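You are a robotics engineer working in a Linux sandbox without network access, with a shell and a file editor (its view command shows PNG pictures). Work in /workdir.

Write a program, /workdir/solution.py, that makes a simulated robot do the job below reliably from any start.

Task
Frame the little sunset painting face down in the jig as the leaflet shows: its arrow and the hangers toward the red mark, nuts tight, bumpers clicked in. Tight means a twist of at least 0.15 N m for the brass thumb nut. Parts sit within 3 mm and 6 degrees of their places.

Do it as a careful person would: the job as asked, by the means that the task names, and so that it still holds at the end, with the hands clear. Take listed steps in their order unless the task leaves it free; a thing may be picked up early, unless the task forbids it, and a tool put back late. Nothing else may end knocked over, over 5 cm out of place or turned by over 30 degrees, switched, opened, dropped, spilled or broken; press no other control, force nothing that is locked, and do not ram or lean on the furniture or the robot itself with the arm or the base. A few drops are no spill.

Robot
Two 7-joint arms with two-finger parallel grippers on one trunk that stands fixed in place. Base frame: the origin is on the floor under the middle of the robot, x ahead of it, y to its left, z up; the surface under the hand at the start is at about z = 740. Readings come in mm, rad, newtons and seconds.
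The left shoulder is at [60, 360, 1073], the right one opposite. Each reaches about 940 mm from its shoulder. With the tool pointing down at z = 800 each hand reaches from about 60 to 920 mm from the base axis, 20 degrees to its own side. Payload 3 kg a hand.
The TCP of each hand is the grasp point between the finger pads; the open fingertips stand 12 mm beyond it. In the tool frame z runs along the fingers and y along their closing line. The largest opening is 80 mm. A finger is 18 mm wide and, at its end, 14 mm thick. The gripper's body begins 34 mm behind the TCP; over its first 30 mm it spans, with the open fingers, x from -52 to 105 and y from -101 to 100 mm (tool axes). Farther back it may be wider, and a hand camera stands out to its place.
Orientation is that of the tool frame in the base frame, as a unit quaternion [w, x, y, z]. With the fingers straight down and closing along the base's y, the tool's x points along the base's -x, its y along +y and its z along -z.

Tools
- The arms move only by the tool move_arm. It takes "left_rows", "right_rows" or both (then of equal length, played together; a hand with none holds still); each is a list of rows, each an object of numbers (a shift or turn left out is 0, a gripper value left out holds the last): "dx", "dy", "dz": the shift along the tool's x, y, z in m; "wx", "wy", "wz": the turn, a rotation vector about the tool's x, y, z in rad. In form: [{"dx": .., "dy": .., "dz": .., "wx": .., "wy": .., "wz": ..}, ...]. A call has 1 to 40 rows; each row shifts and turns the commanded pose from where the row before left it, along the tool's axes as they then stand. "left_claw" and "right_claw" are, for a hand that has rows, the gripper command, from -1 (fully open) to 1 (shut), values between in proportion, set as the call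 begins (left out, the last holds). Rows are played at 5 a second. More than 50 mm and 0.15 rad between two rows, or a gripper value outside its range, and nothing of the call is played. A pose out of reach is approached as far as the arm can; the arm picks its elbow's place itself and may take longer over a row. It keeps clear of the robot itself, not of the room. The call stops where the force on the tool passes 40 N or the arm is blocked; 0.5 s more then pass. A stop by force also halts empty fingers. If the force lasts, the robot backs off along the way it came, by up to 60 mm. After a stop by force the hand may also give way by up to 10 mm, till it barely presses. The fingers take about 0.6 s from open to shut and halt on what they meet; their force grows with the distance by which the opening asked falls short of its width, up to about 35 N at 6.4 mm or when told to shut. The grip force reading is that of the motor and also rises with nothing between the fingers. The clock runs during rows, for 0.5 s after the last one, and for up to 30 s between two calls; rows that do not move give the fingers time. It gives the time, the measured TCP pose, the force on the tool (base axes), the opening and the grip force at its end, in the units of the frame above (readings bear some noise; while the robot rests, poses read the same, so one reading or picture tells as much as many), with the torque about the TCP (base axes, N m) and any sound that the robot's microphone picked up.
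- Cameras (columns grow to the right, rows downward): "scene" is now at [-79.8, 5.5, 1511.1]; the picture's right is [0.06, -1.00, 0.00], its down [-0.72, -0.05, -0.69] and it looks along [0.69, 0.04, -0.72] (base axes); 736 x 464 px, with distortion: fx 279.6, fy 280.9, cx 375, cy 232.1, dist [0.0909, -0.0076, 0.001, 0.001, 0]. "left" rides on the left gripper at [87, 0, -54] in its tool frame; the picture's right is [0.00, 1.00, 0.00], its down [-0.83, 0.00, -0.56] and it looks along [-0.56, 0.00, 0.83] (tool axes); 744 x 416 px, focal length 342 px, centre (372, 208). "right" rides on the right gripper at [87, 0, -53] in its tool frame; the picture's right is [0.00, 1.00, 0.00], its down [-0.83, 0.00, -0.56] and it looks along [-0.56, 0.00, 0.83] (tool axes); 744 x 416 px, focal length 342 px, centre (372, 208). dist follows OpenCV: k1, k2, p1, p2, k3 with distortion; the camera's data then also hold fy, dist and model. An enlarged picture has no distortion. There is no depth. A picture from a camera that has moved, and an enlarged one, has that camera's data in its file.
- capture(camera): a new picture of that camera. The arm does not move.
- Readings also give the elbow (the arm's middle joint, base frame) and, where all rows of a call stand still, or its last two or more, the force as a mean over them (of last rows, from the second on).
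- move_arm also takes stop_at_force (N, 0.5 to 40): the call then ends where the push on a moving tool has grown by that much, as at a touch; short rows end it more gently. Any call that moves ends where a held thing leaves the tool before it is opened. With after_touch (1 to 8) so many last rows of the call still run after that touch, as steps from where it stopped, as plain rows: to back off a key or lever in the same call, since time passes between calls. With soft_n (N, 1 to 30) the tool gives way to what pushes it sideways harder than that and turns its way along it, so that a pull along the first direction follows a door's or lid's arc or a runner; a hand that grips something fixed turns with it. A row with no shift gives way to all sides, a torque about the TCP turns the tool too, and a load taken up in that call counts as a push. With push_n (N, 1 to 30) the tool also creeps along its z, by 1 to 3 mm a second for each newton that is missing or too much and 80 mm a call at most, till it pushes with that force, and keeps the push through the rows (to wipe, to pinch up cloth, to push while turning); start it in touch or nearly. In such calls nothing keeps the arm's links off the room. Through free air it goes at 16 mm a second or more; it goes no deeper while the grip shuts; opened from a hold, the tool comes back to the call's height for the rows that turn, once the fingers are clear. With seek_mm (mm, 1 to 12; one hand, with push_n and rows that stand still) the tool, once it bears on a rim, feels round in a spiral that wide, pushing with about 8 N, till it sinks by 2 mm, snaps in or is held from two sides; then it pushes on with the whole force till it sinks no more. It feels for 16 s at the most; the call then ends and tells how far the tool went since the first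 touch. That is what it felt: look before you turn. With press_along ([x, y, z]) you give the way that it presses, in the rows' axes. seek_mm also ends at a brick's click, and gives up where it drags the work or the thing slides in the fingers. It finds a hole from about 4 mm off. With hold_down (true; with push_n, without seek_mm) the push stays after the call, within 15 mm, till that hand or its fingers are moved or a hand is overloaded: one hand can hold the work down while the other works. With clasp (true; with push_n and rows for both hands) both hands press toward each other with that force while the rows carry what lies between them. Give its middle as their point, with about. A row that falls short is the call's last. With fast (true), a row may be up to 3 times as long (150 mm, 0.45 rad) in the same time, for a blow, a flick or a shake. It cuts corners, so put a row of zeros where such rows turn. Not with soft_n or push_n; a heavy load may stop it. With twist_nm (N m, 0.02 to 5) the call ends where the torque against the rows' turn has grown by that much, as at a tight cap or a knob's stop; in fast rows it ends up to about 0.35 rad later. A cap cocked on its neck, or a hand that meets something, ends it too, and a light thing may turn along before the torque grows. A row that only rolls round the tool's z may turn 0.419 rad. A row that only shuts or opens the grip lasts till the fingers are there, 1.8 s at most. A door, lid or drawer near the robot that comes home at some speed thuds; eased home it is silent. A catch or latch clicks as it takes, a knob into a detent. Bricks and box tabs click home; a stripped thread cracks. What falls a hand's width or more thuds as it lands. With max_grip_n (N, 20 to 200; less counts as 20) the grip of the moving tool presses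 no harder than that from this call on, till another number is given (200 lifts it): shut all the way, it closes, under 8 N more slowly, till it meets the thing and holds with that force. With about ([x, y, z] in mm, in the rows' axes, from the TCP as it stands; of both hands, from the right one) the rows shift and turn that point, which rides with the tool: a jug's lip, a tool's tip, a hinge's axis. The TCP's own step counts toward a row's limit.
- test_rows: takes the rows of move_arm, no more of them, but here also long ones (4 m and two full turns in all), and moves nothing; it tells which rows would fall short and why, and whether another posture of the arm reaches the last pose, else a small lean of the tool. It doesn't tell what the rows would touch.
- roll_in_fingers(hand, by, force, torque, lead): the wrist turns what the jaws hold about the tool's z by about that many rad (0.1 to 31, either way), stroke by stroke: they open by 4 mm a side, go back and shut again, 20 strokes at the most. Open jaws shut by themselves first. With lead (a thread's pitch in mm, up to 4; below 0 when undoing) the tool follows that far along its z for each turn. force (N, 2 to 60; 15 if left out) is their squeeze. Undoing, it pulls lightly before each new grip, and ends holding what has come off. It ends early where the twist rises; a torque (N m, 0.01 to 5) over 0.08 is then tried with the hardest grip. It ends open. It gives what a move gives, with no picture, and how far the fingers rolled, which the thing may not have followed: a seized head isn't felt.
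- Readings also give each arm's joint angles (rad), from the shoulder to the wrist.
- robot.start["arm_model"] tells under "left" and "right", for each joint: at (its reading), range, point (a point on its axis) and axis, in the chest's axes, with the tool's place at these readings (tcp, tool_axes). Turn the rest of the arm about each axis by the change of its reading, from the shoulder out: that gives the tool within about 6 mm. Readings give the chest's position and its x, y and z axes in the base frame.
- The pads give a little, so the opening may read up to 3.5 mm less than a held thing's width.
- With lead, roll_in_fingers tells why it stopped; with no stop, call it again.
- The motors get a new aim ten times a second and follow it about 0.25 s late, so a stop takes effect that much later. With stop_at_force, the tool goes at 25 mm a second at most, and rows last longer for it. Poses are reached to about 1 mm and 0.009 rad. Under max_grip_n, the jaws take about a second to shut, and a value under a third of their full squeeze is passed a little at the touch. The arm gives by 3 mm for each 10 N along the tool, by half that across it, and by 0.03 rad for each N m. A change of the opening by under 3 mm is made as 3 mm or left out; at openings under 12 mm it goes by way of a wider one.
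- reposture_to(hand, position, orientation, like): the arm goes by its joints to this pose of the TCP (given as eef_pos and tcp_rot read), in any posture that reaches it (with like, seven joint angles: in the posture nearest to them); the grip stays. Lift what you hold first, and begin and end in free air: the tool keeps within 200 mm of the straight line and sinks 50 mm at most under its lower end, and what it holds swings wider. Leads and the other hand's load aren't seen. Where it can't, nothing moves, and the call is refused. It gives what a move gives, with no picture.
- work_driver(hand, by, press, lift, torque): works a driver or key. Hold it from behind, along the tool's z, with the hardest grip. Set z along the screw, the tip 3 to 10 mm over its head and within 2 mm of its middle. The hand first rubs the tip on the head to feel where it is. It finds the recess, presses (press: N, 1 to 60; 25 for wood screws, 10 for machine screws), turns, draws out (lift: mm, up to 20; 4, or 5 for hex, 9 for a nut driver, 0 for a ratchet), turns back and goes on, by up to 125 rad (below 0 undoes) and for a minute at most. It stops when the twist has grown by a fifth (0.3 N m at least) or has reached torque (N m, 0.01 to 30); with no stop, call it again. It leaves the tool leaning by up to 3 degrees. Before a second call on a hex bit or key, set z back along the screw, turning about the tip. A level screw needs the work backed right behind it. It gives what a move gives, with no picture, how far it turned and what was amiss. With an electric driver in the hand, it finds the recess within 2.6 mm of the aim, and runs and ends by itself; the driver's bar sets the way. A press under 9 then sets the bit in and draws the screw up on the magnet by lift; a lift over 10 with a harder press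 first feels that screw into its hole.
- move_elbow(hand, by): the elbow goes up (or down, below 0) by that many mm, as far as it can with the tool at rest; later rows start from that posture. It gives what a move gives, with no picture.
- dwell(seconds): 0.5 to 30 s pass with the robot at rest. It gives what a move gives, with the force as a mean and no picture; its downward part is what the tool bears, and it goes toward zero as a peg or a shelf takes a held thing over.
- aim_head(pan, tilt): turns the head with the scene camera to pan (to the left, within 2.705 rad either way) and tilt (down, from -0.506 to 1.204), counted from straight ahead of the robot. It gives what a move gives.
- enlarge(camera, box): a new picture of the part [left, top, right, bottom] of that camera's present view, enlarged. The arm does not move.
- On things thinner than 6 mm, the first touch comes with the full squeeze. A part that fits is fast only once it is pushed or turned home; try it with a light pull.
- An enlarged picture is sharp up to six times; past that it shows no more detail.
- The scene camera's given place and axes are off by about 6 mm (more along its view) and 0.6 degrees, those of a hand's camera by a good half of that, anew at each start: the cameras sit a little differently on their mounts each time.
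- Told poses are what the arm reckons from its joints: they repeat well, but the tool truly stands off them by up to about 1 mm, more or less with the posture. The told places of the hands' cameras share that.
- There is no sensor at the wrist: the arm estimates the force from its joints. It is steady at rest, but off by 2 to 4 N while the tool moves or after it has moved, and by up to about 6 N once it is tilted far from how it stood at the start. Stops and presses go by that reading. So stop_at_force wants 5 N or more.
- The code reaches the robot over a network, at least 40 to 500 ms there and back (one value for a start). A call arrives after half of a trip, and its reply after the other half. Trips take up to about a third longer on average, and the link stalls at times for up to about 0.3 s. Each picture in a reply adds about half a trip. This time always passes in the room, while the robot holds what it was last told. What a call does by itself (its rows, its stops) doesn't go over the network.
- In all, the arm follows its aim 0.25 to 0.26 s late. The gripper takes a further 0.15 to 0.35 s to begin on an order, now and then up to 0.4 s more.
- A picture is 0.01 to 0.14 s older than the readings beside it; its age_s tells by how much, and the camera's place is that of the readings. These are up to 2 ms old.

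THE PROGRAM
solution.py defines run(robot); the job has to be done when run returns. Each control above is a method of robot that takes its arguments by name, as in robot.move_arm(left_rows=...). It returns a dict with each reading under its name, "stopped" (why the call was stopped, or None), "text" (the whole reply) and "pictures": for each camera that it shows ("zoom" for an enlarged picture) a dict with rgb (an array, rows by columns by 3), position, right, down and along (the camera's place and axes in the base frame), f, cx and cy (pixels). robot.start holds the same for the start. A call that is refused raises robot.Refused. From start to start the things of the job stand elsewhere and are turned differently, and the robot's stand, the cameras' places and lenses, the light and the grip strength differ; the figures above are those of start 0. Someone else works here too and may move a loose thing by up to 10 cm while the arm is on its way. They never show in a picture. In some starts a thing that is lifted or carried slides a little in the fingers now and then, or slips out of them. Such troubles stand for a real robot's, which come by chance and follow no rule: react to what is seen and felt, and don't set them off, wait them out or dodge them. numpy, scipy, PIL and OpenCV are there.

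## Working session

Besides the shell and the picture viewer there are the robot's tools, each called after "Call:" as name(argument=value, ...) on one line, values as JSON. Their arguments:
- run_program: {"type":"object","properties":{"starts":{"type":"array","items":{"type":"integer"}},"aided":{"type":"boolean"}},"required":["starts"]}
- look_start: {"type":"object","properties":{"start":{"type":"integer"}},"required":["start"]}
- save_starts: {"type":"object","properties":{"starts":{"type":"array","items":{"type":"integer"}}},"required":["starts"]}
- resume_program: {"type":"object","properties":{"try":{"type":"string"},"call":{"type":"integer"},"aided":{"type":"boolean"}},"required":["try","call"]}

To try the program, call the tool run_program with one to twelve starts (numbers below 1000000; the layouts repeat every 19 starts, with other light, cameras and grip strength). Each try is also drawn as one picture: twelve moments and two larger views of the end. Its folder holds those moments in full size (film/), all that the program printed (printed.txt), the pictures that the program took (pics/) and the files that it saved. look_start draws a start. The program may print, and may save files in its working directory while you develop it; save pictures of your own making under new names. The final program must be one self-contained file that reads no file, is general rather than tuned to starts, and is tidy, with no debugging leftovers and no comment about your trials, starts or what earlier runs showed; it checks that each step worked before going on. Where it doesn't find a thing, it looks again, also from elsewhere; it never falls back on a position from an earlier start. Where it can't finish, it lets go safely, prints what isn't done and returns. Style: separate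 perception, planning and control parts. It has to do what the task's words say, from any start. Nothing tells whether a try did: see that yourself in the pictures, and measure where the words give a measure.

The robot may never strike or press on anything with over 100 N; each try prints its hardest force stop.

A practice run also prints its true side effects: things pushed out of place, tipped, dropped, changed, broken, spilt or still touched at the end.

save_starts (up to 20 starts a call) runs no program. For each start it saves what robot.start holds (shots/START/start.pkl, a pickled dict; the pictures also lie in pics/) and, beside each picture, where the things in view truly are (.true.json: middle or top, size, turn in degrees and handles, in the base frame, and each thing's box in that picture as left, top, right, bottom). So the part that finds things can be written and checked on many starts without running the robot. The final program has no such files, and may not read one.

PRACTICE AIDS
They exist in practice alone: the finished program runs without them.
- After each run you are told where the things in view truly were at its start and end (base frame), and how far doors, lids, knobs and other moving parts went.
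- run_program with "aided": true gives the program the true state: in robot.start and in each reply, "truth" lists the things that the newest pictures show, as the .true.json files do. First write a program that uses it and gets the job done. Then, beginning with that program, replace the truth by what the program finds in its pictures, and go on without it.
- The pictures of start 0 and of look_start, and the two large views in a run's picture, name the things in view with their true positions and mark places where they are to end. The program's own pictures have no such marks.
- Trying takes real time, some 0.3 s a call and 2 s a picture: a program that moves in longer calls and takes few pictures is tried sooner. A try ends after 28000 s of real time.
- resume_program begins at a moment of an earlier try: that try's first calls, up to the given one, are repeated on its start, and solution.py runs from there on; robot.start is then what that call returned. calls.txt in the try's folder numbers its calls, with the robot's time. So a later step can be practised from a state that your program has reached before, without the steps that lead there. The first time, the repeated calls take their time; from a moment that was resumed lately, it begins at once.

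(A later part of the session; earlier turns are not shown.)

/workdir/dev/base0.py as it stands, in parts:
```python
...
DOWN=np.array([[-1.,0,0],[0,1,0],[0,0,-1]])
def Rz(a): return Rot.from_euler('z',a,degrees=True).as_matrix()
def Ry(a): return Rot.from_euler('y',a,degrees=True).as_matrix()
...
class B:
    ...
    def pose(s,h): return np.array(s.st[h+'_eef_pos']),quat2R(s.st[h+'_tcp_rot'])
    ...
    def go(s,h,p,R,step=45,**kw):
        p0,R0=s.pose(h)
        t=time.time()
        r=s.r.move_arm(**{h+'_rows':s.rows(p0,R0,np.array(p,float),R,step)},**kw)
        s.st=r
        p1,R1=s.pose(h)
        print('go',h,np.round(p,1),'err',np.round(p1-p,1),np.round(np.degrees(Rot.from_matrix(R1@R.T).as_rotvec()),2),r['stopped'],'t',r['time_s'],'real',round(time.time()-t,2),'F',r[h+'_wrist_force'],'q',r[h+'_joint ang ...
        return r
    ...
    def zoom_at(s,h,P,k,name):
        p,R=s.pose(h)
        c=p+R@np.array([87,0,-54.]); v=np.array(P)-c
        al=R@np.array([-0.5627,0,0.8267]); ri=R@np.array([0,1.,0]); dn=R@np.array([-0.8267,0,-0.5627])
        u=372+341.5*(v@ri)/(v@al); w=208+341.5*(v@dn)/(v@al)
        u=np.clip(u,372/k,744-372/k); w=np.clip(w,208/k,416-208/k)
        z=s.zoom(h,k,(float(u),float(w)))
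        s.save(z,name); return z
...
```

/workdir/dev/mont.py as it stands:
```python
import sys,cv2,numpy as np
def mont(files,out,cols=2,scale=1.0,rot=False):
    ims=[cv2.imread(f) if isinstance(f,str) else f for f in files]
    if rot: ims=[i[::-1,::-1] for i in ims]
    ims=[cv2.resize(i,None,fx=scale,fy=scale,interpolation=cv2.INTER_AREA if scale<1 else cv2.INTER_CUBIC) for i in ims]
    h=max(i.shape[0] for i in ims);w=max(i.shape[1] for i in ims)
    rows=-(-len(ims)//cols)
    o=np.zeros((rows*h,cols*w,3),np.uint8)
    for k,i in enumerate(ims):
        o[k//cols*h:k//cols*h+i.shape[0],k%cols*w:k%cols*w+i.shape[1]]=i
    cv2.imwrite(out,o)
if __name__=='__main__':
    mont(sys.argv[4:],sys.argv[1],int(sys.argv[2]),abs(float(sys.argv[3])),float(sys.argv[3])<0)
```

```bash
cd /workdir/runs/006_start19; head -36 printed.txt | cut -c1-150; python3 ../../dev/mont.py ../../pics/m.png 2 1 h_side.png h_side2.png h_front.png h_front2.png f_half.png f_shut.png
```

```text
go left [600 300 900] err [-0.1 -0.1  0. ] [0.   0.23 0.  ] None t 1.7 real 0.64 F [-1.9, -0.1, -0.2] q [0.017, 0.243, 0.093, 2.241, -0.037, 0.663, 0.
1 {'dx': 0} {} -> [599.9 299.9 899.7] [ 0.   0.  -0.3] [0. 0. 0.] dt 1.0 [-1.6, -0.1, -0.2] 80.0 0.0
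1 {'dx': 0} {} -> [599.9 299.9 899.8] [0.  0.  0.1] [0. 0. 0.] dt 1.0 [-1.5, -0.1, -0.3] 80.0 0.0
1 {'dx': 0} {} -> [599.9 299.9 899.7] [ 0.   0.  -0.1] [0. 0. 0.] dt 1.1 [-1.6, -0.1, -0.2] 80.0 0.0
8 {'dx': 0} {} -> [599.9 299.9 899.7] [0. 0. 0.] [0. 0. 0.] dt 2.4 [-1.6, -0.1, -0.2] 80.0 0.1
1 {'dx': 0.0003} {} -> [599.9 299.9 899.7] [0. 0. 0.] [0. 0. 0.] dt 1.0 [-1.6, -0.1, -0.2] 80.0 0.0
1 {'dx': 0.0003} {} -> [599.  299.9 899.9] [-0.9  0.   0.2] [0. 0. 0.] dt 1.0 [-1.1, -0.3, -0.2] 80.0 0.1
1 {'dx': 0.0003} {} -> [599.  299.9 899.9] [0. 0. 0.] [0. 0. 0.] dt 1.1 [-1.1, -0.3, -0.2] 80.0 0.0
1 {'dx': 0.0003} {} -> [599.  299.9 900. ] [0.  0.  0.1] [0. 0. 0.] dt 1.0 [-1.1, -0.2, -0.1] 80.0 0.0
1 {'dx': 0.0003} {} -> [599.  299.9 899.9] [ 0.   0.  -0.1] [0. 0. 0.] dt 1.0 [-1.1, -0.3, -0.1] 80.0 0.0
1 {'dx': 0.0003} {} -> [597.8 299.8 899.7] [-1.2 -0.1 -0.2] [0. 0. 0.] dt 1.0 [-0.3, -0.5, 0.1] 80.0 0.0
1 {'dx': -0.0003} {} -> [597.9 299.8 899.7] [0.1 0.  0. ] [0. 0. 0.] dt 1.0 [-0.3, -0.5, 0.1] 80.0 0.0
1 {'dx': -0.0003} {} -> [598.9 299.9 899.9] [1.  0.1 0.2] [0. 0. 0.] dt 1.0 [-0.8, -0.9, 0.1] 80.0 0.0
1 {'dx': -0.0003} {} -> [598.8 299.9 899.9] [-0.1  0.   0. ] [0. 0. 0.] dt 1.0 [-0.8, -0.8, 0.1] 80.0 0.1
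1 {'dx': -0.0003} {} -> [598.8 299.9 899.9] [0. 0. 0.] [0. 0. 0.] dt 1.0 [-0.8, -0.8, 0.2] 80.0 0.1
1 {'dx': -0.0003} {} -> [600.  299.9 899.8] [ 1.2  0.  -0.1] [0. 0. 0.] dt 1.0 [-0.8, -0.6, 0.1] 80.0 0.1
1 {'dx': -0.0003} {} -> [599.9 299.9 899.8] [-0.1  0.   0. ] [0. 0. 0.] dt 1.1 [-0.7, -0.6, 0.1] 80.0 0.0
1 {'dy': 0.001} {} -> [600.  301.  899.7] [ 0.1  1.1 -0.1] [0. 0. 0.] dt 1.0 [-0.8, -1.1, 0.2] 80.0 0.1
1 {'dy': 0.001} {} -> [600.  302.  899.7] [0. 1. 0.] [0. 0. 0.] dt 1.0 [-0.6, -1.5, 0.4] 80.0 0.1
1 {'dy': 0.001} {} -> [599.6 303.2 899.8] [-0.4  1.2  0.1] [0. 0. 0.] dt 1.0 [-0.2, -1.6, 0.3] 80.0 0.1
1 {'dy': 0.001} {} -> [599.7 304.1 899.9] [0.1 0.9 0.1] [0. 0. 0.] dt 1.0 [-0.3, -1.8, 0.2] 80.0 0.1
1 {'dy': -0.001} {} -> [599.8 302.9 900.3] [ 0.1 -1.2  0.4] [0. 0. 0.] dt 1.1 [-0.3, -1.2, 0.4] 80.0 0.0
1 {'dy': -0.001} {} -> [599.9 301.9 900.1] [ 0.1 -1.  -0.2] [0. 0. 0.] dt 1.0 [-0.2, -0.8, 0.2] 80.0 0.0
1 {'dy': -0.001} {} -> [600.2 300.9 900.1] [ 0.3 -1.   0. ] [0. 0. 0.] dt 1.0 [-0.3, -0.2, 0.1] 80.0 0.1
1 {'dy': -0.001} {} -> [600.1 299.8 900. ] [-0.1 -1.1 -0.1] [0. 0. 0.] dt 1.1 [-0.2, -0.3, 0.2] 80.0 0.1
1 {'dz': 0.005} {} -> [599.8 299.7 895.4] [-0.3 -0.1 -4.6] [0.   0.11 0.  ] dt 0.9 [0.6, -0.7, 2.4] 80.0 0.0
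1 {'dz': 0.005} {} -> [600.  299.8 890.3] [ 0.2  0.1 -5.1] [0. 0. 0.] dt 1.0 [0.0, -1.2, 2.4] 80.0 0.1
1 {'dz': 0.005} {} -> [600.1 299.8 884.7] [ 0.1  0.  -5.6] [0. 0. 0.] dt 1.0 [0.9, -0.8, 2.7] 80.0 0.2
1 {'dz': -0.005} {} -> [599.9 299.7 890. ] [-0.2 -0.1  5.3] [0.   0.11 0.  ] dt 1.1 [1.4, -1.1, 0.8] 80.0 0.0
1 {'dz': -0.005} {} -> [599.9 300.  894.9] [0.  0.3 4.9] [0. 0. 0.] dt 1.0 [1.1, -0.9, 0.7] 80.0 0.1
1 {'dz': -0.005} {} -> [599.9 300.1 899.8] [0.  0.1 4.9] [0. 0. 0.] dt 1.0 [0.9, -0.6, 1.1] 80.0 0.0
1 {'wz': 0.003} {} -> [599.8 300.1 899.7] [-0.1  0.  -0.1] [0. 0. 0.] dt 1.0 [0.9, -0.6, 1.3] 80.0 0.0
1 {'wz': 0.003} {} -> [599.8 300.1 899.7] [0. 0. 0.] [ 0.    0.   -0.46] dt 1.0 [0.9, -0.4, 1.2] 80.0 0.0
1 {'wz': 0.003} {} -> [599.8 300.1 899.7] [0. 0. 0.] [ 0.    0.   -0.46] dt 1.1 [0.9, -0.4, 1.2] 80.0 0.0
1 {'wx': 0.003} {} -> [599.8 300.1 899.7] [0. 0. 0.] [ 0.    0.   -0.46] dt 1.0 [0.8, -0.4, 1.2] 80.0 0.0
1 {'wx': 0.003} {} -> [599.8 300.1 899.7] [0. 0. 0.] [-0.46  0.   -0.46] dt 1.2 [0.5, -0.7, 1.3] 80.0 0.0
```

View /workdir/pics/m.png

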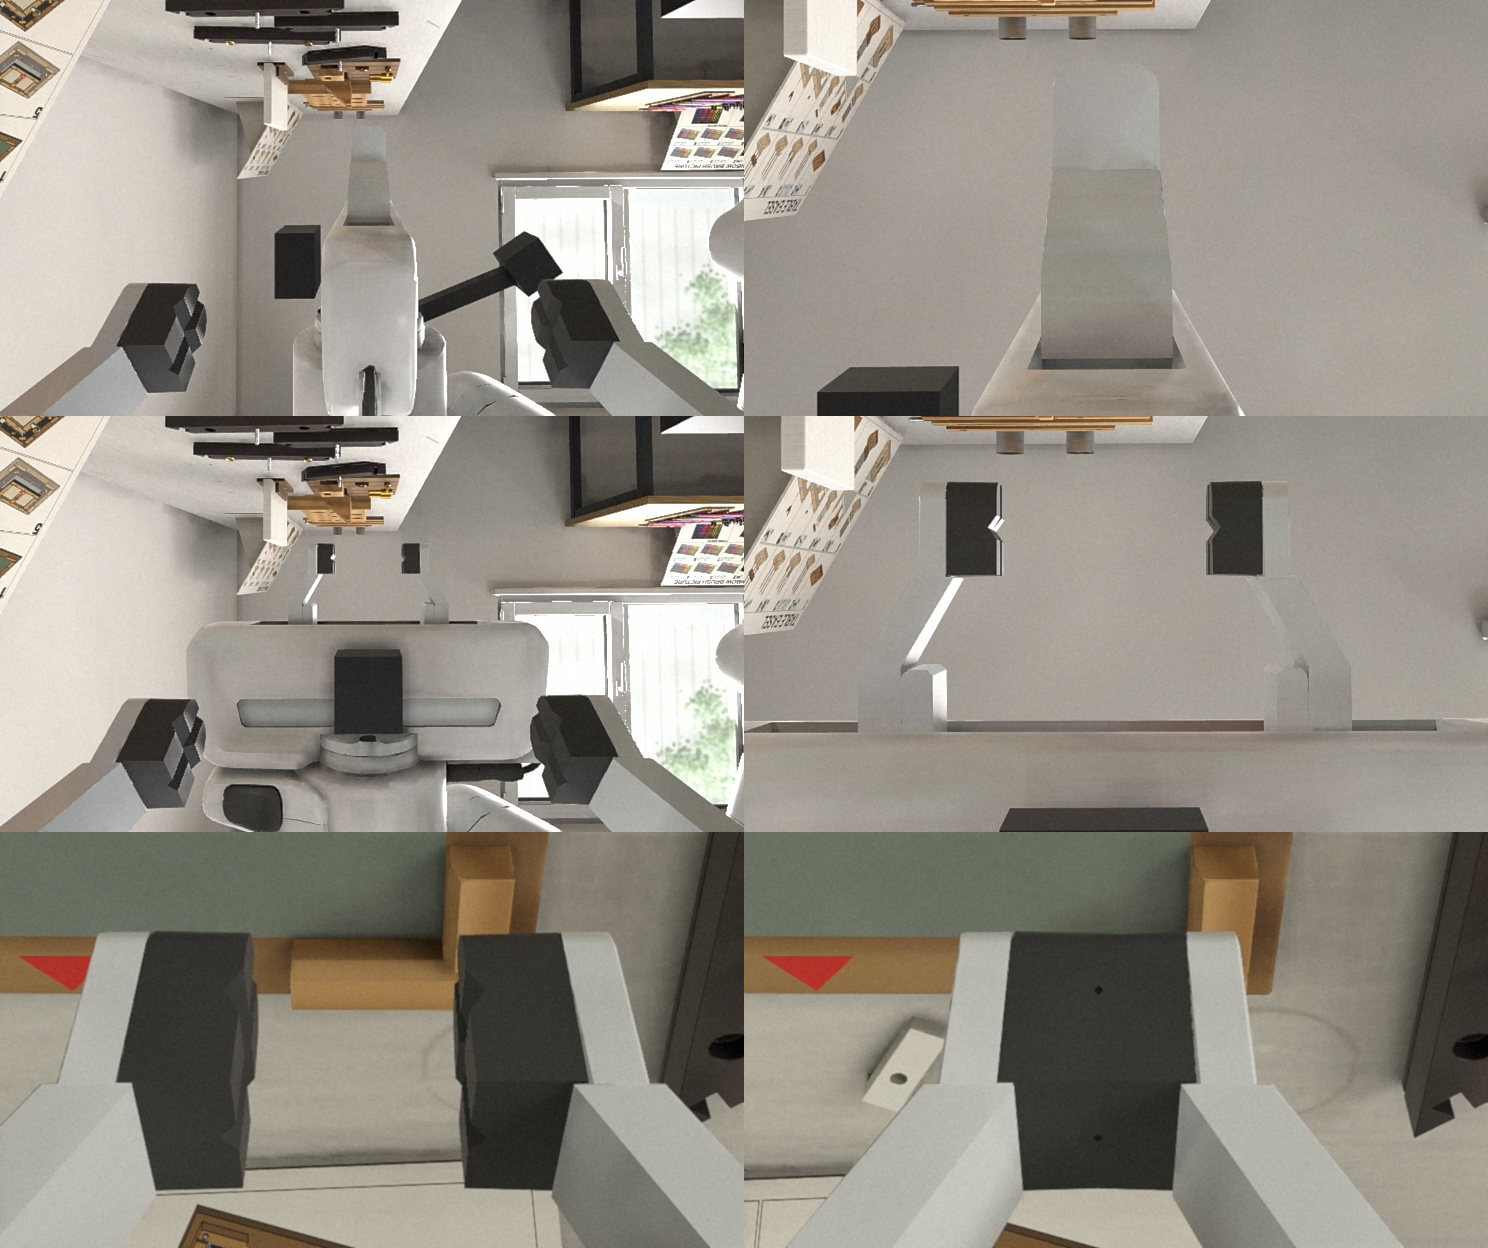

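```bash
cd /workdir; cat dev/base0.py > solution.py; cat >> solution.py <<'E'
def run(robot):
    b=B(robot)
    h='left'
    p,R=b.pose(h)
    c=robot.start['pictures'][h]
    print(p,c['position'],c['right'],c['down'])
    cmd=[p,DOWN.copy()]
    rng=np.random.default_rng(0)
    log=[]
    def to(p,R,extra=0,pic=False):
        rows=b.rows(cmd[0],cmd[1],np.array(p,float),R)+[{'dx':0}]*extra
        b.st=robot.move_arm(left_rows=rows)
        cmd[0]=np.array(p,float);cmd[1]=R
        q,Q=b.pose(h)
        log.append((cmd[0],R,q,Q))
        with open('log.txt','a') as f: print(np.round(cmd[0],2),q,np.round(q-cmd[0],2),np.round(np.degrees(Rot.from_matrix(R@DOWN.T).as_rotvec()),2),np.round(np.degrees(Rot.from_matrix(Q@R.T).as_rotvec()),2),file=f)
    for R in (DOWN,Rz(33)@DOWN,Rz(-70)@Ry(-25)@DOWN):
        for i in range(14):
            to(np.array([600,300,900])+rng.uniform(-6,6,3),R,1)
    for i in range(14):
        to(np.array([600,300,900]),Rot.from_rotvec(rng.uniform(-.03,.03,3)).as_matrix()@Rz(33)@DOWN,1)
    for i in range(16):
        to(np.array([600+0.2*i,300,900]),Rz(33)@DOWN,0)
    pickle.dump(log,open('log.pkl','wb'))
E
```

```text
(no output)
```

Call:
run_program(starts=[19])

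```text
start 19: the program ran to its end; ended at 90 s after 72 calls; force stops 0; side effects: none; picture: runs/007_start19/film.png
truly, at the start (base frame, mm): hanger frame bar middle [761.0, 553.0, 760.0], turned -4.0 degrees; drilled frame bar middle [746.0, 415.0, 760.0], turned 2.0 degrees; short frame bar middle [646.0, 483.0, 760.0], turned 1.0 degrees; short frame bar middle [657.0, 680.0, 760.0], turned -160.0 degrees; yellow bow-tie peg middle [730.0, 28.0, 746.0], turned -102.0 degrees; white canvas clip middle [843.0, 225.0, 743.0], turned 60.0 degrees; yellow bow-tie peg middle [508.0, -43.0, 746.0], turned -2.0 degrees; white canvas clip middle [661.0, -86.0, 756.0], turned 61.0 degrees; yellow bow-tie peg middle [504.0, 87.0, 746.0], turned -48.0 degrees; white canvas clip middle [806.0, -2.0, 743.0], turned -48.0 degrees; yellow bow-tie peg middle [502.0, -201.0, 746.0], turned 83.0 degrees; white canvas clip middle [860.0, 91.0, 743.0], turned 56.0 degrees; little sunset painting middle [798.0, -96.0, 780.0], turned -86.0 degrees; brass thumb nut middle [542.0, 37.0, 745.0], turned -169.0 degrees; brass thumb nut middle [530.0, -124.0, 753.0], turned -139.0 degrees; brass thumb nut middle [858.0, -230.0, 745.0], turned 33.0 degrees
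truly, at the end (base frame, mm): hanger frame bar middle [761.0, 553.0, 760.0], turned -4.0 degrees; drilled frame bar middle [746.0, 415.0, 760.0], turned 2.0 degrees; short frame bar middle [646.0, 483.0, 760.0], turned 1.0 degrees; short frame bar middle [657.0, 680.0, 760.0], turned -160.0 degrees; yellow bow-tie peg middle [730.0, 28.0, 746.0], turned -102.0 degrees; white canvas clip middle [843.0, 225.0, 743.0], turned 60.0 degrees; yellow bow-tie peg middle [508.0, -43.0, 746.0], turned -2.0 degrees; white canvas clip middle [661.0, -86.0, 756.0], turned 61.0 degrees; yellow bow-tie peg middle [504.0, 87.0, 746.0], turned -48.0 degrees; white canvas clip middle [806.0, -2.0, 743.0], turned -48.0 degrees; yellow bow-tie peg middle [502.0, -201.0, 746.0], turned 83.0 degrees; white canvas clip middle [860.0, 91.0, 743.0], turned 56.0 degrees; little sunset painting middle [798.0, -96.0, 780.0], turned -86.0 degrees; brass thumb nut middle [542.0, 37.0, 745.0], turned -169.0 degrees; brass thumb nut middle [530.0, -124.0, 753.0], turned -139.0 degrees; brass thumb nut middle [858.0, -230.0, 745.0], turned 33.0 degrees
[ 428.1  311.5 1007.1] [ 341.3  311.9 1061. ] [4.e-04 1.e+00 3.e-04] [ 8.276e-01 -5.000e-04  5.614e-01]
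```

```bash
cd /workdir/runs/007*; cat log.txt | tr -s ' '
```

```text
[601.64 297.24 894.49] [601.4 296.9 893.6] [-0.24 -0.34 -0.89] [0. 0. 0.] [0. 0.11 0. ]
[594.2 303.76 904.95] [594.1 303.8 905. ] [-0.1 0.04 0.05] [0. 0. 0.] [0. 0. 0.]
[601.28 302.75 900.52] [601.2 302.5 900.5] [-0.08 -0.25 -0.02] [0. 0. 0.] [0. 0. 0.]
[605.22 303.79 894.03] [604.3 303.8 894. ] [-0.92 0.01 -0.03] [0. 0. 0.] [0. 0.11 0. ]
[604.29 294.4 902.76] [604. 294.6 902.9] [-0.29 0.2 0.14] [0. 0. 0.] [0. 0. 0.]
[596.11 304.36 900.5 ] [596.3 303.9 900.6] [ 0.19 -0.46 0.1 ] [0. 0. 0.] [0. 0. 0.]
[597.6 299.07 894.34] [597.8 298.9 894.1] [ 0.2 -0.17 -0.24] [0. 0. 0.] [0. 0.11 0. ]
[595.49 302.05 901.77] [595.4 301.8 900.9] [-0.09 -0.25 -0.87] [0. 0. 0.] [0. 0. 0.]
[601.38 298.6 905.97] [601.6 298.7 905.9] [ 0.22 0.1 -0.07] [0. 0. 0.] [0. 0.11 0. ]
[605.77 302.23 901.81] [605.2 302.1 902.1] [-0.57 -0.13 0.29] [0. 0. 0.] [0. 0.11 0. ]
[602.26 298.67 895.62] [602.4 298.7 895.8] [0.14 0.03 0.18] [0. 0. 0.] [0. 0. 0.]
[602.66 300.3 897.72] [602.5 299.7 897.7] [-0.16 -0.6 -0.02] [0. 0. 0.] [0. 0. 0.]
[599.83 304.67 905.21] [599.3 305. 905.1] [-0.53 0.33 -0.11] [0. 0. 0.] [0. 0. 0.]
[598.29 300.86 897.86] [597.9 301.1 897.8] [-0.39 0.24 -0.06] [0. 0. 0.] [0. 0. 0.]
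[601.13 298.05 898.7 ] [600.9 297.7 899.5] [-0.23 -0.35 0.8 ] [ 0. 0. 33.] [0. 0. 0.1]
[604.68 296.73 901.48] [604.4 297.1 901.2] [-0.28 0.37 -0.28] [ 0. 0. 33.] [ 0. 0. -0.01]
[595.01 303.99 903.45] [594.8 303.5 903.8] [-0.21 -0.49 0.35] [ 0. 0. 33.] [ 0.03 -0.11 -0.01]
[596.87 304.52 894.7 ] [596.7 304.5 894.9] [-0.17 -0.02 0.2 ] [ 0. 0. 33.] [ 0. 0. -0.01]
[598.03 295.8 899.4 ] [597.5 295.6 899.4] [-0.53 -0.2 -0. ] [ 0. 0. 33.] [ 0.03 -0.11 -0.01]
[603.56 296.77 894.62] [603.6 296.1 894.9] [ 0.04 -0.67 0.28] [ 0. 0. 33.] [ 0. 0. -0.01]
[598.85 296.38 895.09] [598.5 296. 895.4] [-0.35 -0.38 0.31] [ 0. 0. 33.] [ 0. 0. -0.01]
[600.96 297.58 902.06] [601. 297.6 902. ] [ 0.04 0.02 -0.06] [ 0. 0. 33.] [ 0. 0. -0.01]
[596.39 305.31 898.38] [595.9 304.8 899.4] [-0.49 -0.51 1.02] [ 0. 0. 33.] [ 0. 0. -0.01]
[595.27 301.55 905.13] [595. 301.6 905.5] [-0.27 0.05 0.37] [ 0. 0. 33.] [ 0. 0. -0.01]
[599.28 305.46 900. ] [599.5 305.4 900.6] [ 0.22 -0.06 0.6 ] [ 0. 0. 33.] [ 0. 0. -0.01]
[599.1 301.44 905.94] [599. 301.1 906.1] [-0.1 -0.34 0.16] [ 0. 0. 33.] [ 0. 0. -0.01]
[605.39 299.52 903.09] [605.3 299.7 903.3] [-0.09 0.18 0.21] [ 0. 0. 33.] [ 0. 0. -0.01]
[599.97 300.35 903.43] [599.5 300.2 903.2] [-0.47 -0.15 -0.23] [ 0. 0. 33.] [ 0.03 -0.11 -0.01]
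[598.98 302.81 902.53] [598.7 302.8 902.6] [-0.28 -0.01 0.07] [-15.26 -21.79 -68.83] [ 0.19 0.16 -0.26]
[605.18 295.38 902.75] [604.6 295.4 903. ] [-0.58 0.02 0.25] [-15.26 -21.79 -68.83] [ 0.19 0.19 -0.11]
[605.13 305.62 894.18] [604.7 306.1 894.1] [-0.43 0.48 -0.08] [-15.26 -21.79 -68.83] [ 0.19 0.19 -0.11]
[604.36 305.77 905.49] [604. 306. 905.6] [-0.36 0.23 0.11] [-15.26 -21.79 -68.83] [ 0.19 0.19 -0.11]
[595.79 305.67 904.68] [595.4 305.7 904.8] [-0.39 0.03 0.12] [-15.26 -21.79 -68.83] [ 0.19 0.19 -0.11]
[603.87 299.76 896.79] [603.1 299.4 897.1] [-0.77 -0.36 0.31] [-15.26 -21.79 -68.83] [ 0.19 0.19 -0.11]
[603.62 305.08 897.19] [602.9 305.1 897.2] [-0.72 0.02 0.01] [-15.26 -21.79 -68.83] [ 0.19 0.19 -0.11]
[600.47 299.31 905.17] [600.5 299.5 905.1] [ 0.03 0.19 -0.07] [-15.26 -21.79 -68.83] [ 0.19 0.19 -0.11]
[594.49 302.78 901.37] [594. 302.4 901.4] [-0.49 -0.38 0.03] [-15.26 -21.79 -68.83] [ 0.19 0.19 -0.11]
[594.34 302.63 894.19] [594.3 302.5 894.4] [-0.04 -0.13 0.21] [-15.26 -21.79 -68.83] [ 0.19 0.19 -0.11]
[603.1 300.15 905.15] [602.6 300. 905. ] [-0.5 -0.15 -0.15] [-15.26 -21.79 -68.83] [ 0.19 0.19 -0.11]
[594.79 304.1 894.8 ] [594.2 303.7 895.5] [-0.59 -0.4 0.7 ] [-15.26 -21.79 -68.83] [ 0.19 0.19 -0.11]
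[598.13 299.16 905.59] [597.3 299.2 906.2] [-0.83 0.04 0.61] [-15.26 -21.79 -68.83] [ 0.19 0.19 -0.11]
[600.75 297.11 896.9 ] [600.2 297.1 897. ] [-0.55 -0.01 0.1 ] [-15.26 -21.79 -68.83] [ 0.19 0.19 -0.11]
[600. 300. 900.] [600. 299.8 900.2] [ 0. -0.2 0.2] [ 1.02 -1.3 31.71] [ 0.12 0.06 -0.02]
[600. 300. 900.] [600.2 299.8 900.5] [ 0.2 -0.2 0.5] [-0.62 0.5 33.19] [-0.17 -0.09 -0.19]
[600. 300. 900.] [600.1 300. 900.4] [0.1 0. 0.4] [ 1.09 -0.1 32.27] [-0.14 0.31 -0.11]
[600. 300. 900.] [600.1 299.8 900.5] [ 0.1 -0.2 0.5] [2.000e-02 1.150e+00 3.343e+01] [ 0.08 0.04 -0.08]
[600. 300. 900.] [600. 299.5 900.7] [ 0. -0.5 0.7] [ 1.41 -0.89 33.18] [-0.17 0.15 -0.3 ]
[600. 300. 900.] [599.9 299.8 900.2] [-0.1 -0.2 0.2] [ 0.66 1.07 31.78] [-0.1 0.07 0.16]
[600. 300. 900.] [599.9 299.9 900.2] [-0.1 -0.1 0.2] [ 0.09 1.46 31.43] [-0.05 0.27 -0.1 ]
[600. 300. 900.] [599.7 299.7 900.4] [-0.3 -0.3 0.4] [ 1. -0.6 34.13] [-0.21 0.08 -0.2 ]
[600. 300. 900.] [600.4 300. 900.2] [0.4 0. 0.2] [-1.770e+00 3.000e-02 3.155e+01] [ 0.51 -0.01 0.03]
[600. 300. 900.] [600.2 300. 900.2] [0.2 0. 0.2] [ 0.29 -0.91 33.7 ] [-0.3 0.01 -0.09]
[600. 300. 900.] [600. 300.3 900.2] [0. 0.3 0.2] [ 1.11 -1.69 34.25] [-0.19 0.01 -0.18]
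[600. 300. 900.] [600.2 299.7 900.3] [ 0.2 -0.3 0.3] [-1.59 0.04 32.76] [ 0.34 -0.06 -0.13]
[600. 300. 900.] [599.6 299.9 900. ] [-0.4 -0.1 0. ] [ 0.43 1.6 33.95] [ 0.2 -0.16 -0.23]
[600. 300. 900.] [600. 300. 900.2] [0. 0. 0.2] [-0.87 -0.58 34.25] [ 0.46 0.26 -0.06]
[600. 300. 900.] [600.3 300. 900.5] [0.3 0. 0.5] [ 0. 0. 33.] [0.22 0.07 0.1 ]
[600.2 300. 900. ] [600.1 300. 900.4] [-0.1 0. 0.4] [ 0. 0. 33.] [ 0.14 -0.08 0.24]
[600.4 300. 900. ] [600.1 300. 900.4] [-0.3 0. 0.4] [ 0. 0. 33.] [ 0.14 -0.08 0.24]
[600.6 300. 900. ] [600.1 300. 900.4] [-0.5 0. 0.4] [ 0. 0. 33.] [ 0.14 -0.08 0.24]
[600.8 300. 900. ] [600.1 300. 900.4] [-0.7 0. 0.4] [ 0. 0. 33.] [ 0.14 -0.08 0.24]
[601. 300. 900.] [601.2 300.2 900.4] [0.2 0.2 0.4] [ 0. 0. 33.] [0.22 0.07 0.24]
[601.2 300. 900. ] [601.2 300.2 900.5] [0. 0.2 0.5] [ 0. 0. 33.] [ 0.14 -0.08 0.24]
[601.4 300. 900. ] [601.2 300.2 900.4] [-0.2 0.2 0.4] [ 0. 0. 33.] [ 0.14 -0.08 0.24]
[601.6 300. 900. ] [601.2 300.2 900.4] [-0.4 0.2 0.4] [ 0. 0. 33.] [ 0.14 -0.08 0.24]
[601.8 300. 900. ] [602.2 300.2 900.4] [0.4 0.2 0.4] [ 0. 0. 33.] [0.22 0.07 0.24]
[602. 300. 900.] [602.3 300.1 900.5] [0.3 0.1 0.5] [ 0. 0. 33.] [ 0.14 -0.08 0.24]
[602.2 300. 900. ] [602.3 300.2 900.4] [0.1 0.2 0.4] [ 0. 0. 33.] [ 0.14 -0.08 0.24]
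[602.4 300. 900. ] [602.3 300.2 900.4] [-0.1 0.2 0.4] [ 0. 0. 33.] [ 0.14 -0.08 0.24]
[602.6 300. 900. ] [602.3 300.2 900.4] [-0.3 0.2 0.4] [ 0. 0. 33.] [ 0.14 -0.08 0.24]
[602.8 300. 900. ] [603.1 300.2 900.3] [0.3 0.2 0.3] [ 0. 0. 33.] [0.22 0.07 0.24]
[603. 300. 900.] [603.2 300.2 900.5] [0.2 0.2 0.5] [ 0. 0. 33.] [ 0.14 -0.08 0.24]
```

```bash
cd /workdir; python3 - <<'E'
import pickle,numpy as np
for n in ('pegA','bumpA','nutA','jig'):
    z=pickle.load(open(f'runs/005_start0/{n}.pkl','rb')); print({k:v for k,v in z.items() if k not in('rgb','pose')}, z['pose']['right_eef_pos'], z['pose']['right_tcp_rot'])
for s in range(0,19,3):
    d=pickle.load(open(f'shots/{s}/start.pkl','rb'))
    for h in ('left','right','scene'):
        c=d['pictures'][h]
        if h!='scene':
            q=d[h+'_tcp_rot']
            from scipy.spatial.transform import Rotation as Rot
            R=Rot.from_quat(q[1:]+q[:1]).as_matrix()
            print(s,h,np.round(R.T@(c['position']-d[h+'_eef_pos']),1),np.round(R.T@c['along'],4),np.round(R.T@c['right'],4),c['f'],c['cx'],c['cy'],c['rgb'].shape,c.get('dist'))
        else: print(s,c['position'],c['f'],c.get('fy'),c['cx'],c['cy'],c.get('dist'))
E
python3 dev/mont.py pics/m.png 3 0.7 shots/{16,17,18,14,11,12}/pics/000_right.png
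```

```text
{'position': array([377.7, -43. , 853.4]), 'right': array([0.0026, 1.    , 0.0052]), 'down': array([ 0.6389, -0.0056,  0.7694]), 'along': array([ 0.7694,  0.0013, -0.6389]), 'f': 1366.0, 'cx': 376.4, 'cy': 211.2, 'age_s': 0.093} [475.9, -42.9, 826.1] [0.14, 0.001, 0.99, 0.003]
{'position': array([377.8, -42.8, 853.5]), 'right': array([0.0025, 1.    , 0.0042]), 'down': array([ 0.6398, -0.0048,  0.7686]), 'along': array([ 7.686e-01,  7.000e-04, -6.398e-01]), 'f': 1366.0, 'cx': -54.4, 'cy': 229.2, 'age_s': 0.097} [475.9, -42.9, 826.1] [0.14, 0.001, 0.99, 0.003]
{'position': array([377.8, -42.7, 853.5]), 'right': array([0.0024, 1.    , 0.0038]), 'down': array([ 0.6402, -0.0044,  0.7683]), 'along': array([ 7.683e-01,  5.000e-04, -6.402e-01]), 'f': 1366.0, 'cx': -180.4, 'cy': 63.2, 'age_s': 0.101} [475.9, -42.9, 826.1] [0.14, 0.001, 0.99, 0.003]
{'position': array([ 568.5,  131.7, 1044. ]), 'right': array([-2.e-04,  1.e+00, -4.e-03]), 'down': array([0.9236, 0.0018, 0.3833]), 'along': array([ 0.3833, -0.0037, -0.9236]), 'f': 443.9, 'cx': 315.3, 'cy': 234.4, 'age_s': 0.108} [642.8, 131.4, 974.0] [-0.102, 0.0, 0.995, -0.002]
0 left [ 87.1   0.  -54. ] [-5.627e-01  4.000e-04  8.267e-01] [1.e-03 1.e+00 1.e-04] 341.5 372.0 208.0 (416, 744, 3) None
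0 right [ 86.9   0.  -53.3] [-5.633e-01 -8.000e-04  8.262e-01] [-9.e-04  1.e+00  4.e-04] 341.5 372.0 208.0 (416, 744, 3) None
0 [ -79.8    5.5 1511.1] 279.6 280.9 375.0 232.1 [ 0.0909 -0.0076  0.001   0.001   0.    ]
3 left [ 87.    0.1 -54.1] [-0.5623 -0.001   0.827 ] [8.0e-04 1.0e+00 1.7e-03] 341.5 372.0 208.0 (416, 744, 3) None
3 right [ 87.1   0.8 -53.6] [-0.5626 -0.0016  0.8267] [1.e-04 1.e+00 2.e-03] 341.5 372.0 208.0 (416, 744, 3) None
3 [ -85.6    9.3 1503.2] 348.8 350.5 375.0 232.1 [ 0.0909 -0.0076  0.001   0.001   0.    ]
6 left [ 86.9   0.3 -53.9] [-0.5635  0.      0.8262] [-4.e-04  1.e+00 -3.e-04] 341.5 372.0 208.0 (416, 744, 3) None
6 right [ 86.8   0.7 -53.4] [-5.629e-01 -5.000e-04  8.265e-01] [3.e-04 1.e+00 7.e-04] 341.5 372.0 208.0 (416, 744, 3) None
6 [ -81.2   -4.5 1508.8] 318.6 320.2 375.0 232.1 [ 0.0909 -0.0076  0.001   0.001   0.    ]
9 left [ 87.    0.8 -54.1] [-5.619e-01  2.000e-04  8.271e-01] [6.e-04 1.e+00 2.e-04] 341.5 372.0 208.0 (416, 744, 3) None
9 right [ 86.9   0.9 -53.6] [-5.614e-01  5.000e-04  8.276e-01] [1.2e-03 1.0e+00 1.0e-04] 341.5 372.0 208.0 (416, 744, 3) None
9 [ -79.    12.6 1508.6] 262.5 263.7 375.0 232.1 [ 0.0909 -0.0076  0.001   0.001   0.    ]
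12 left [ 86.    0.3 -54. ] [-0.5613  0.0009  0.8277] [-0.002   1.     -0.0025] 341.5 372.0 208.0 (416, 744, 3) None
12 right [ 86.1   0.3 -53.6] [-5.607e-01  5.000e-04  8.280e-01] [-0.0014  1.     -0.0015] 341.5 372.0 208.0 (416, 744, 3) None
12 [ -81.3   10.  1509.5] 279.3 280.7 375.0 232.1 [ 0.0909 -0.0076  0.001   0.001   0.    ]
15 left [ 86.   0. -54.] [-5.627e-01  7.000e-04  8.267e-01] [-0.0011  1.     -0.0016] 341.5 372.0 208.0 (416, 744, 3) None
15 right [ 85.2  -0.3 -52.3] [-5.628e-01  4.000e-04  8.266e-01] [-5.e-04  1.e+00 -7.e-04] 341.5 372.0 208.0 (416, 744, 3) None
15 [ -83.4    2.7 1505.5] 320.3 321.9 375.0 232.1 [ 0.0909 -0.0076  0.001   0.001   0.    ]
18 left [ 86.3   0.  -53.9] [-0.5615 -0.0018  0.8275] [-0.0017  1.      0.001 ] 341.5 372.0 208.0 (416, 744, 3) None
18 right [ 86.2   0.1 -53.5] [-0.5609 -0.0024  0.8279] [-0.002   1.      0.0016] 341.5 372.0 208.0 (416, 744, 3) None
18 [ -81.     8.  1509.6] 332.2 333.8 375.0 232.1 [ 0.0909 -0.0076  0.001   0.001   0.    ]
```

View /workdir/pics/m.png

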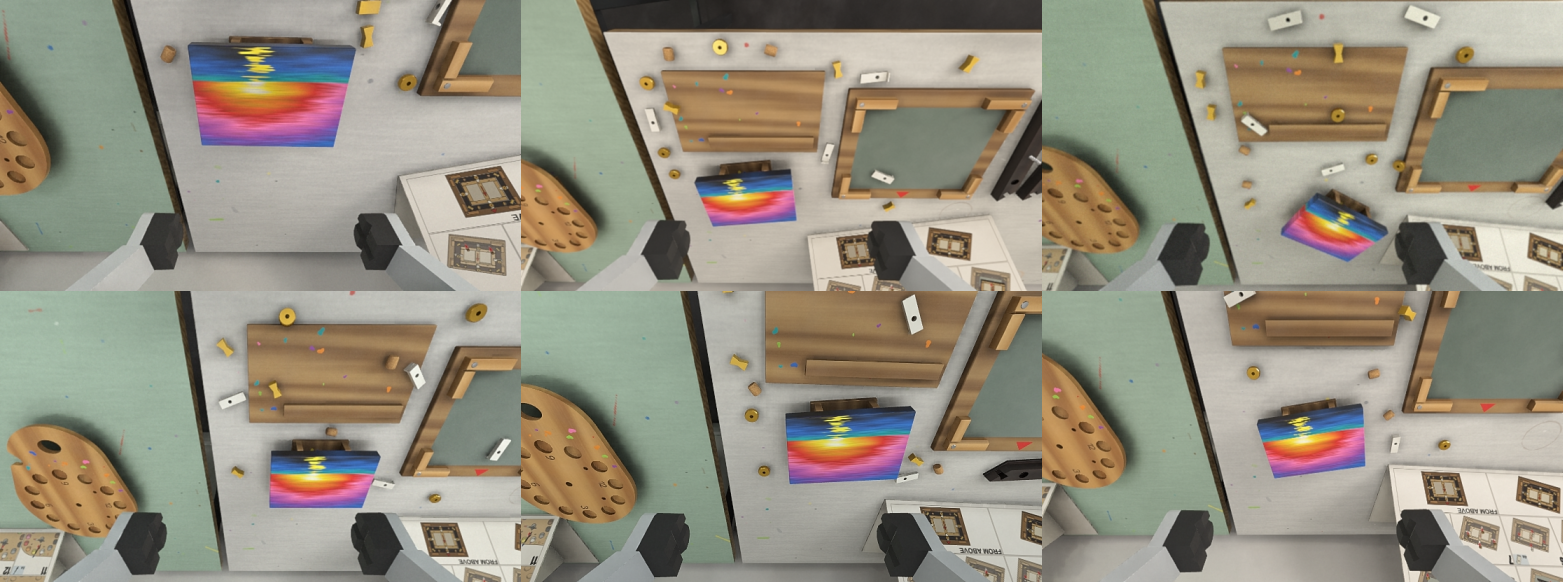

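```bash
mkdir -p /workdir/src; cd /workdir
cat > src/a_geometry.py <<'E'
import itertools
import math
from dataclasses import dataclass, field

import cv2
import numpy as np
from scipy import ndimage
from scipy.spatial import ConvexHull
from scipy.spatial.transform import Rotation

# =============================================================================
# Geometry. Lengths are in mm, angles in degrees, poses are 4 x 4 matrices.
# =============================================================================

X, Y, Z = np.eye(3)


def unit(v):
    v = np.asarray(v, float)
    return v / np.maximum(np.linalg.norm(v, axis=-1, keepdims=True), 1e-12)


def shift(x=0.0, y=0.0, z=0.0):
    pose = np.eye(4)
    pose[:3, 3] = x, y, z
    return pose


def turn(axis, degrees):
    pose = np.eye(4)
    pose[:3, :3] = cv2.Rodrigues(unit(axis) * math.radians(degrees))[0]
    return pose


def from_axes(x, y, z, origin=(0, 0, 0)):
    pose = np.eye(4)
    pose[:3] = np.column_stack([x, y, z, origin])
    return pose


def nudge(step):
    """The pose made of a shift (mm) and a rotation vector (rad)."""
    pose = shift(*step[:3])
    pose[:3, :3] = cv2.Rodrigues(np.array(step[3:], float))[0]
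    return pose


def step_of(pose):
    """The inverse of nudge."""
    return np.r_[pose[:3, 3], Rotation.from_matrix(pose[:3, :3]).as_rotvec()]


def inverse(pose):
    out = np.eye(4)
    out[:3, :3] = pose[:3, :3].T
    out[:3, 3] = -pose[:3, :3].T @ pose[:3, 3]
    return out


def carry(pose, points):
    return np.asarray(points, float) @ pose[:3, :3].T + pose[:3, 3]


def placed(pose, origin):
    """The pose with the same orientation at another origin."""
    out = pose.copy()
    out[:3, 3] = origin
    return out


def angle_between(a, b):
    return math.degrees(math.acos(np.clip(unit(a) @ unit(b), -1, 1)))


def angle_apart(a, b):
    """The angle between the orientations of two poses."""
    return math.degrees(math.acos(np.clip((np.sum(a[:3, :3] * b[:3, :3]) - 1) / 2, -1, 1)))


def distance(a, b):
    return float(np.linalg.norm(a[:3, 3] - b[:3, 3]))


def heading(direction):
    return math.degrees(math.atan2(direction[1], direction[0]))


def swing(a, b):
    """The least turn that takes direction a to direction b."""
    axis = np.cross(a, b)
    if np.linalg.norm(axis) < 1e-9:
        axis = np.cross(a, X if abs(unit(a)[0]) < 0.9 else Y)
    return turn(axis, angle_between(a, b))


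DOWN = turn(Y, 180)  # the tool pointing down, its camera toward the robot
E
cat > dev/collect1.py <<'E'
def run(robot):
    b=B(robot)
    h='left'
    n=[0]
    def look(P,d,yaw,pitch):
        b.look(h,P,d,yaw,pitch); b.st=robot.move_arm(left_rows=[{'dx':0}]*2)
    def z(P,k,name):
        b.zoom_at(h,P,k,f'{name}_{n[0]:03d}'); n[0]+=1
    b.go('right',[450,-500,1050],DOWN)
    J=np.array([560,135,752.])
    for yaw,pitch,d in((0,10,300),(0,45,260),(50,35,260),(100,35,260),(-50,35,260),(-100,35,260),(-20,60,260),(25,20,220)):
        look(J,d,yaw,pitch)
        z(J,1,'jig'); z(J,1.5,'jig')
        for c in ((100,-125),(100,125),(-100,125),(-100,-125)): z(J+[c[0],c[1],0],3,'jig')
    for P,name in (([577,406,760],'drill'),([571,539,760],'hang'),([601,474,760],'short')):
        for yaw,pitch in ((0,15),(85,45),(-85,45),(45,40),(-45,40)):
            look(P,230,yaw,pitch)
            z(P,1.3,name)
            L=80 if name!='short' else 60
            for dx in (-L,0,L): z(np.array(P)+[dx,0,0],3.5,name)
    look([560,300,760],350,0,30)
    for P,name in (([629,150,755],'clip'),([438,96,745],'clipU'),([416,231,746],'peg')):
        for yaw,pitch in ((0,12),(0,55),(70,50),(-70,50),(130,45)):
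            look(P,200,yaw,pitch)
            z(P,6,name)
        look(P,300,0,30)
    for w in (80,60,40,20,10):
        b.st=robot.move_arm(left_rows=[{'dx':0}]*3,left_claw=1-w/40)
        z(b.pose(h)[0],1,'fing')
        p,R=b.pose(h)
        for s in (-1,1): z(p+R@[0,s*(w/2+8),-2],3,'fing')
E
cat dev/base0.py dev/collect1.py | sed "s/^        print('go'/        if np.abs(p1-p).max()>3 or r['stopped']: print('go'/; /print('zoom real/d" > solution.py
```

```text
(no output)
```

Call:
run_program(starts=[17])

```text
start 17: the program ran to its end; ended at 174 s after 228 calls; force stops 0; side effects: none; picture: runs/008_start17/film.png
truly, at the start (base frame, mm): hanger frame bar middle [571.0, 539.0, 760.0], turned 2.0 degrees; drilled frame bar middle [577.0, 406.0, 760.0], turned 6.0 degrees; short frame bar middle [601.0, 474.0, 760.0], turned -3.0 degrees; short frame bar middle [528.0, 690.0, 760.0], turned 161.0 degrees; yellow bow-tie peg middle [725.0, 191.0, 746.0], turned -48.0 degrees; white canvas clip middle [629.0, 150.0, 755.0], turned 159.0 degrees; yellow bow-tie peg middle [425.0, 37.0, 746.0], turned -164.0 degrees; white canvas clip middle [582.0, 40.0, 745.0], turned -100.0 degrees; yellow bow-tie peg middle [416.0, 231.0, 746.0], turned -20.0 degrees; white canvas clip middle [512.0, -267.0, 743.0], turned 93.0 degrees; yellow bow-tie peg middle [485.0, -224.0, 754.0], turned -114.0 degrees; white canvas clip middle [438.0, 96.0, 745.0], turned 6.0 degrees; little sunset painting middle [670.0, -110.0, 780.0], turned -83.0 degrees; brass thumb nut middle [446.0, -255.0, 745.0], turned -107.0 degrees; brass thumb nut middle [580.0, -266.0, 745.0], turned -14.0 degrees; brass thumb nut middle [393.0, -134.0, 745.0], turned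 95.0 degrees
truly, at the end (base frame, mm): hanger frame bar middle [571.0, 539.0, 760.0], turned 2.0 degrees; drilled frame bar middle [577.0, 406.0, 760.0], turned 6.0 degrees; short frame bar middle [601.0, 474.0, 760.0], turned -3.0 degrees; short frame bar middle [528.0, 690.0, 760.0], turned 161.0 degrees; yellow bow-tie peg middle [725.0, 191.0, 746.0], turned -48.0 degrees; white canvas clip middle [629.0, 150.0, 755.0], turned 159.0 degrees; yellow bow-tie peg middle [425.0, 37.0, 746.0], turned -164.0 degrees; white canvas clip middle [582.0, 40.0, 745.0], turned -100.0 degrees; yellow bow-tie peg middle [416.0, 231.0, 746.0], turned -20.0 degrees; white canvas clip middle [512.0, -267.0, 743.0], turned 93.0 degrees; yellow bow-tie peg middle [485.0, -224.0, 754.0], turned -114.0 degrees; white canvas clip middle [438.0, 96.0, 745.0], turned 6.0 degrees; little sunset painting middle [670.0, -110.0, 780.0], turned -83.0 degrees; brass thumb nut middle [446.0, -255.0, 745.0], turned -107.0 degrees; brass thumb nut middle [580.0, -266.0, 745.0], turned -14.0 degrees; brass thumb nut middle [393.0, -134.0, 745.0], turned 95.0 degrees
go left [560.9 150.  954.2] err [ 65.8 -23.3 -63.2] [11.13 -5.47 86.64] None t 133.2 real 1.0 F [-1.3, -0.3, 1.5] q [-0.665, 1.513, 1.606, 1.778, -1.501, 1.724, -3.646]
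go left [456.   96.  857.8] err [170.5  30.5  32.9] [ 24.83 -19.81  84.39] None t 134.9 real 0.36 F [-1.2, -0.3, 1.5] q [-0.663, 1.511, 1.604, 1.778, -1.501, 1.726, -3.646]
go left [374.3  96.  839.8] err [250.6  30.4  50.2] [-7.93 14.6  87.34] None t 136.8 real 0.39 F [-0.8, 0.2, 0.5] q [-0.661, 1.6, 1.663, 1.785, -1.574, 1.799, -3.641]
go left [419.1 147.9 845. ] err [ -0.5 -91.2  -0.5] [  0.4   -0.44 123.75] None t 142.0 real 0.58 F [-1.5, -0.8, 1.3] q [-0.635, 1.312, 1.484, 2.347, -1.58, 1.58, -3.644]
go left [369.9  96.  944.2] err [ 46.3 -16.7 -44. ] [ 7.78 -3.49 60.87] None t 149.4 real 1.18 F [0.3, 0.3, 0.3] q [-0.791, 1.723, 1.709, 2.36, -1.532, 1.855, -3.646]
go left [434.  231.  858.8] err [ -19.  -151.    41.6] [ 17.46 -19.83  59.36] None t 151.1 real 0.34 F [0.2, 0.1, -0.1] q [-0.792, 1.721, 1.709, 2.363, -1.531, 1.857, -3.643]
go left [352.3 231.  840.8] err [  61.9 -151.3   59.4] [-5.51 18.94 61.53] None t 153.0 real 0.35 F [0.0, -0.3, 0.1] q [-0.791, 1.721, 1.709, 2.365, -1.531, 1.855, -3.639]
go left [397.1 282.9 846. ] err [  0.3 -97.3  -0.4] [-6.0000e-02 -2.3000e-01  1.3172e+02] None t 157.5 real 0.45 F [0.0, -1.4, 1.4] q [-1.082, 1.246, 1.531, 2.646, -1.588, 1.513, -3.643]
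go left [347.9 231.  945.2] err [ 53.5 -20.5 -52.3] [ 9.38 -4.19 71.81] None t 164.2 real 0.98 F [0.2, -0.4, 0.3] q [-1.236, 1.716, 1.682, 2.613, -1.511, 1.859, -3.644]
```

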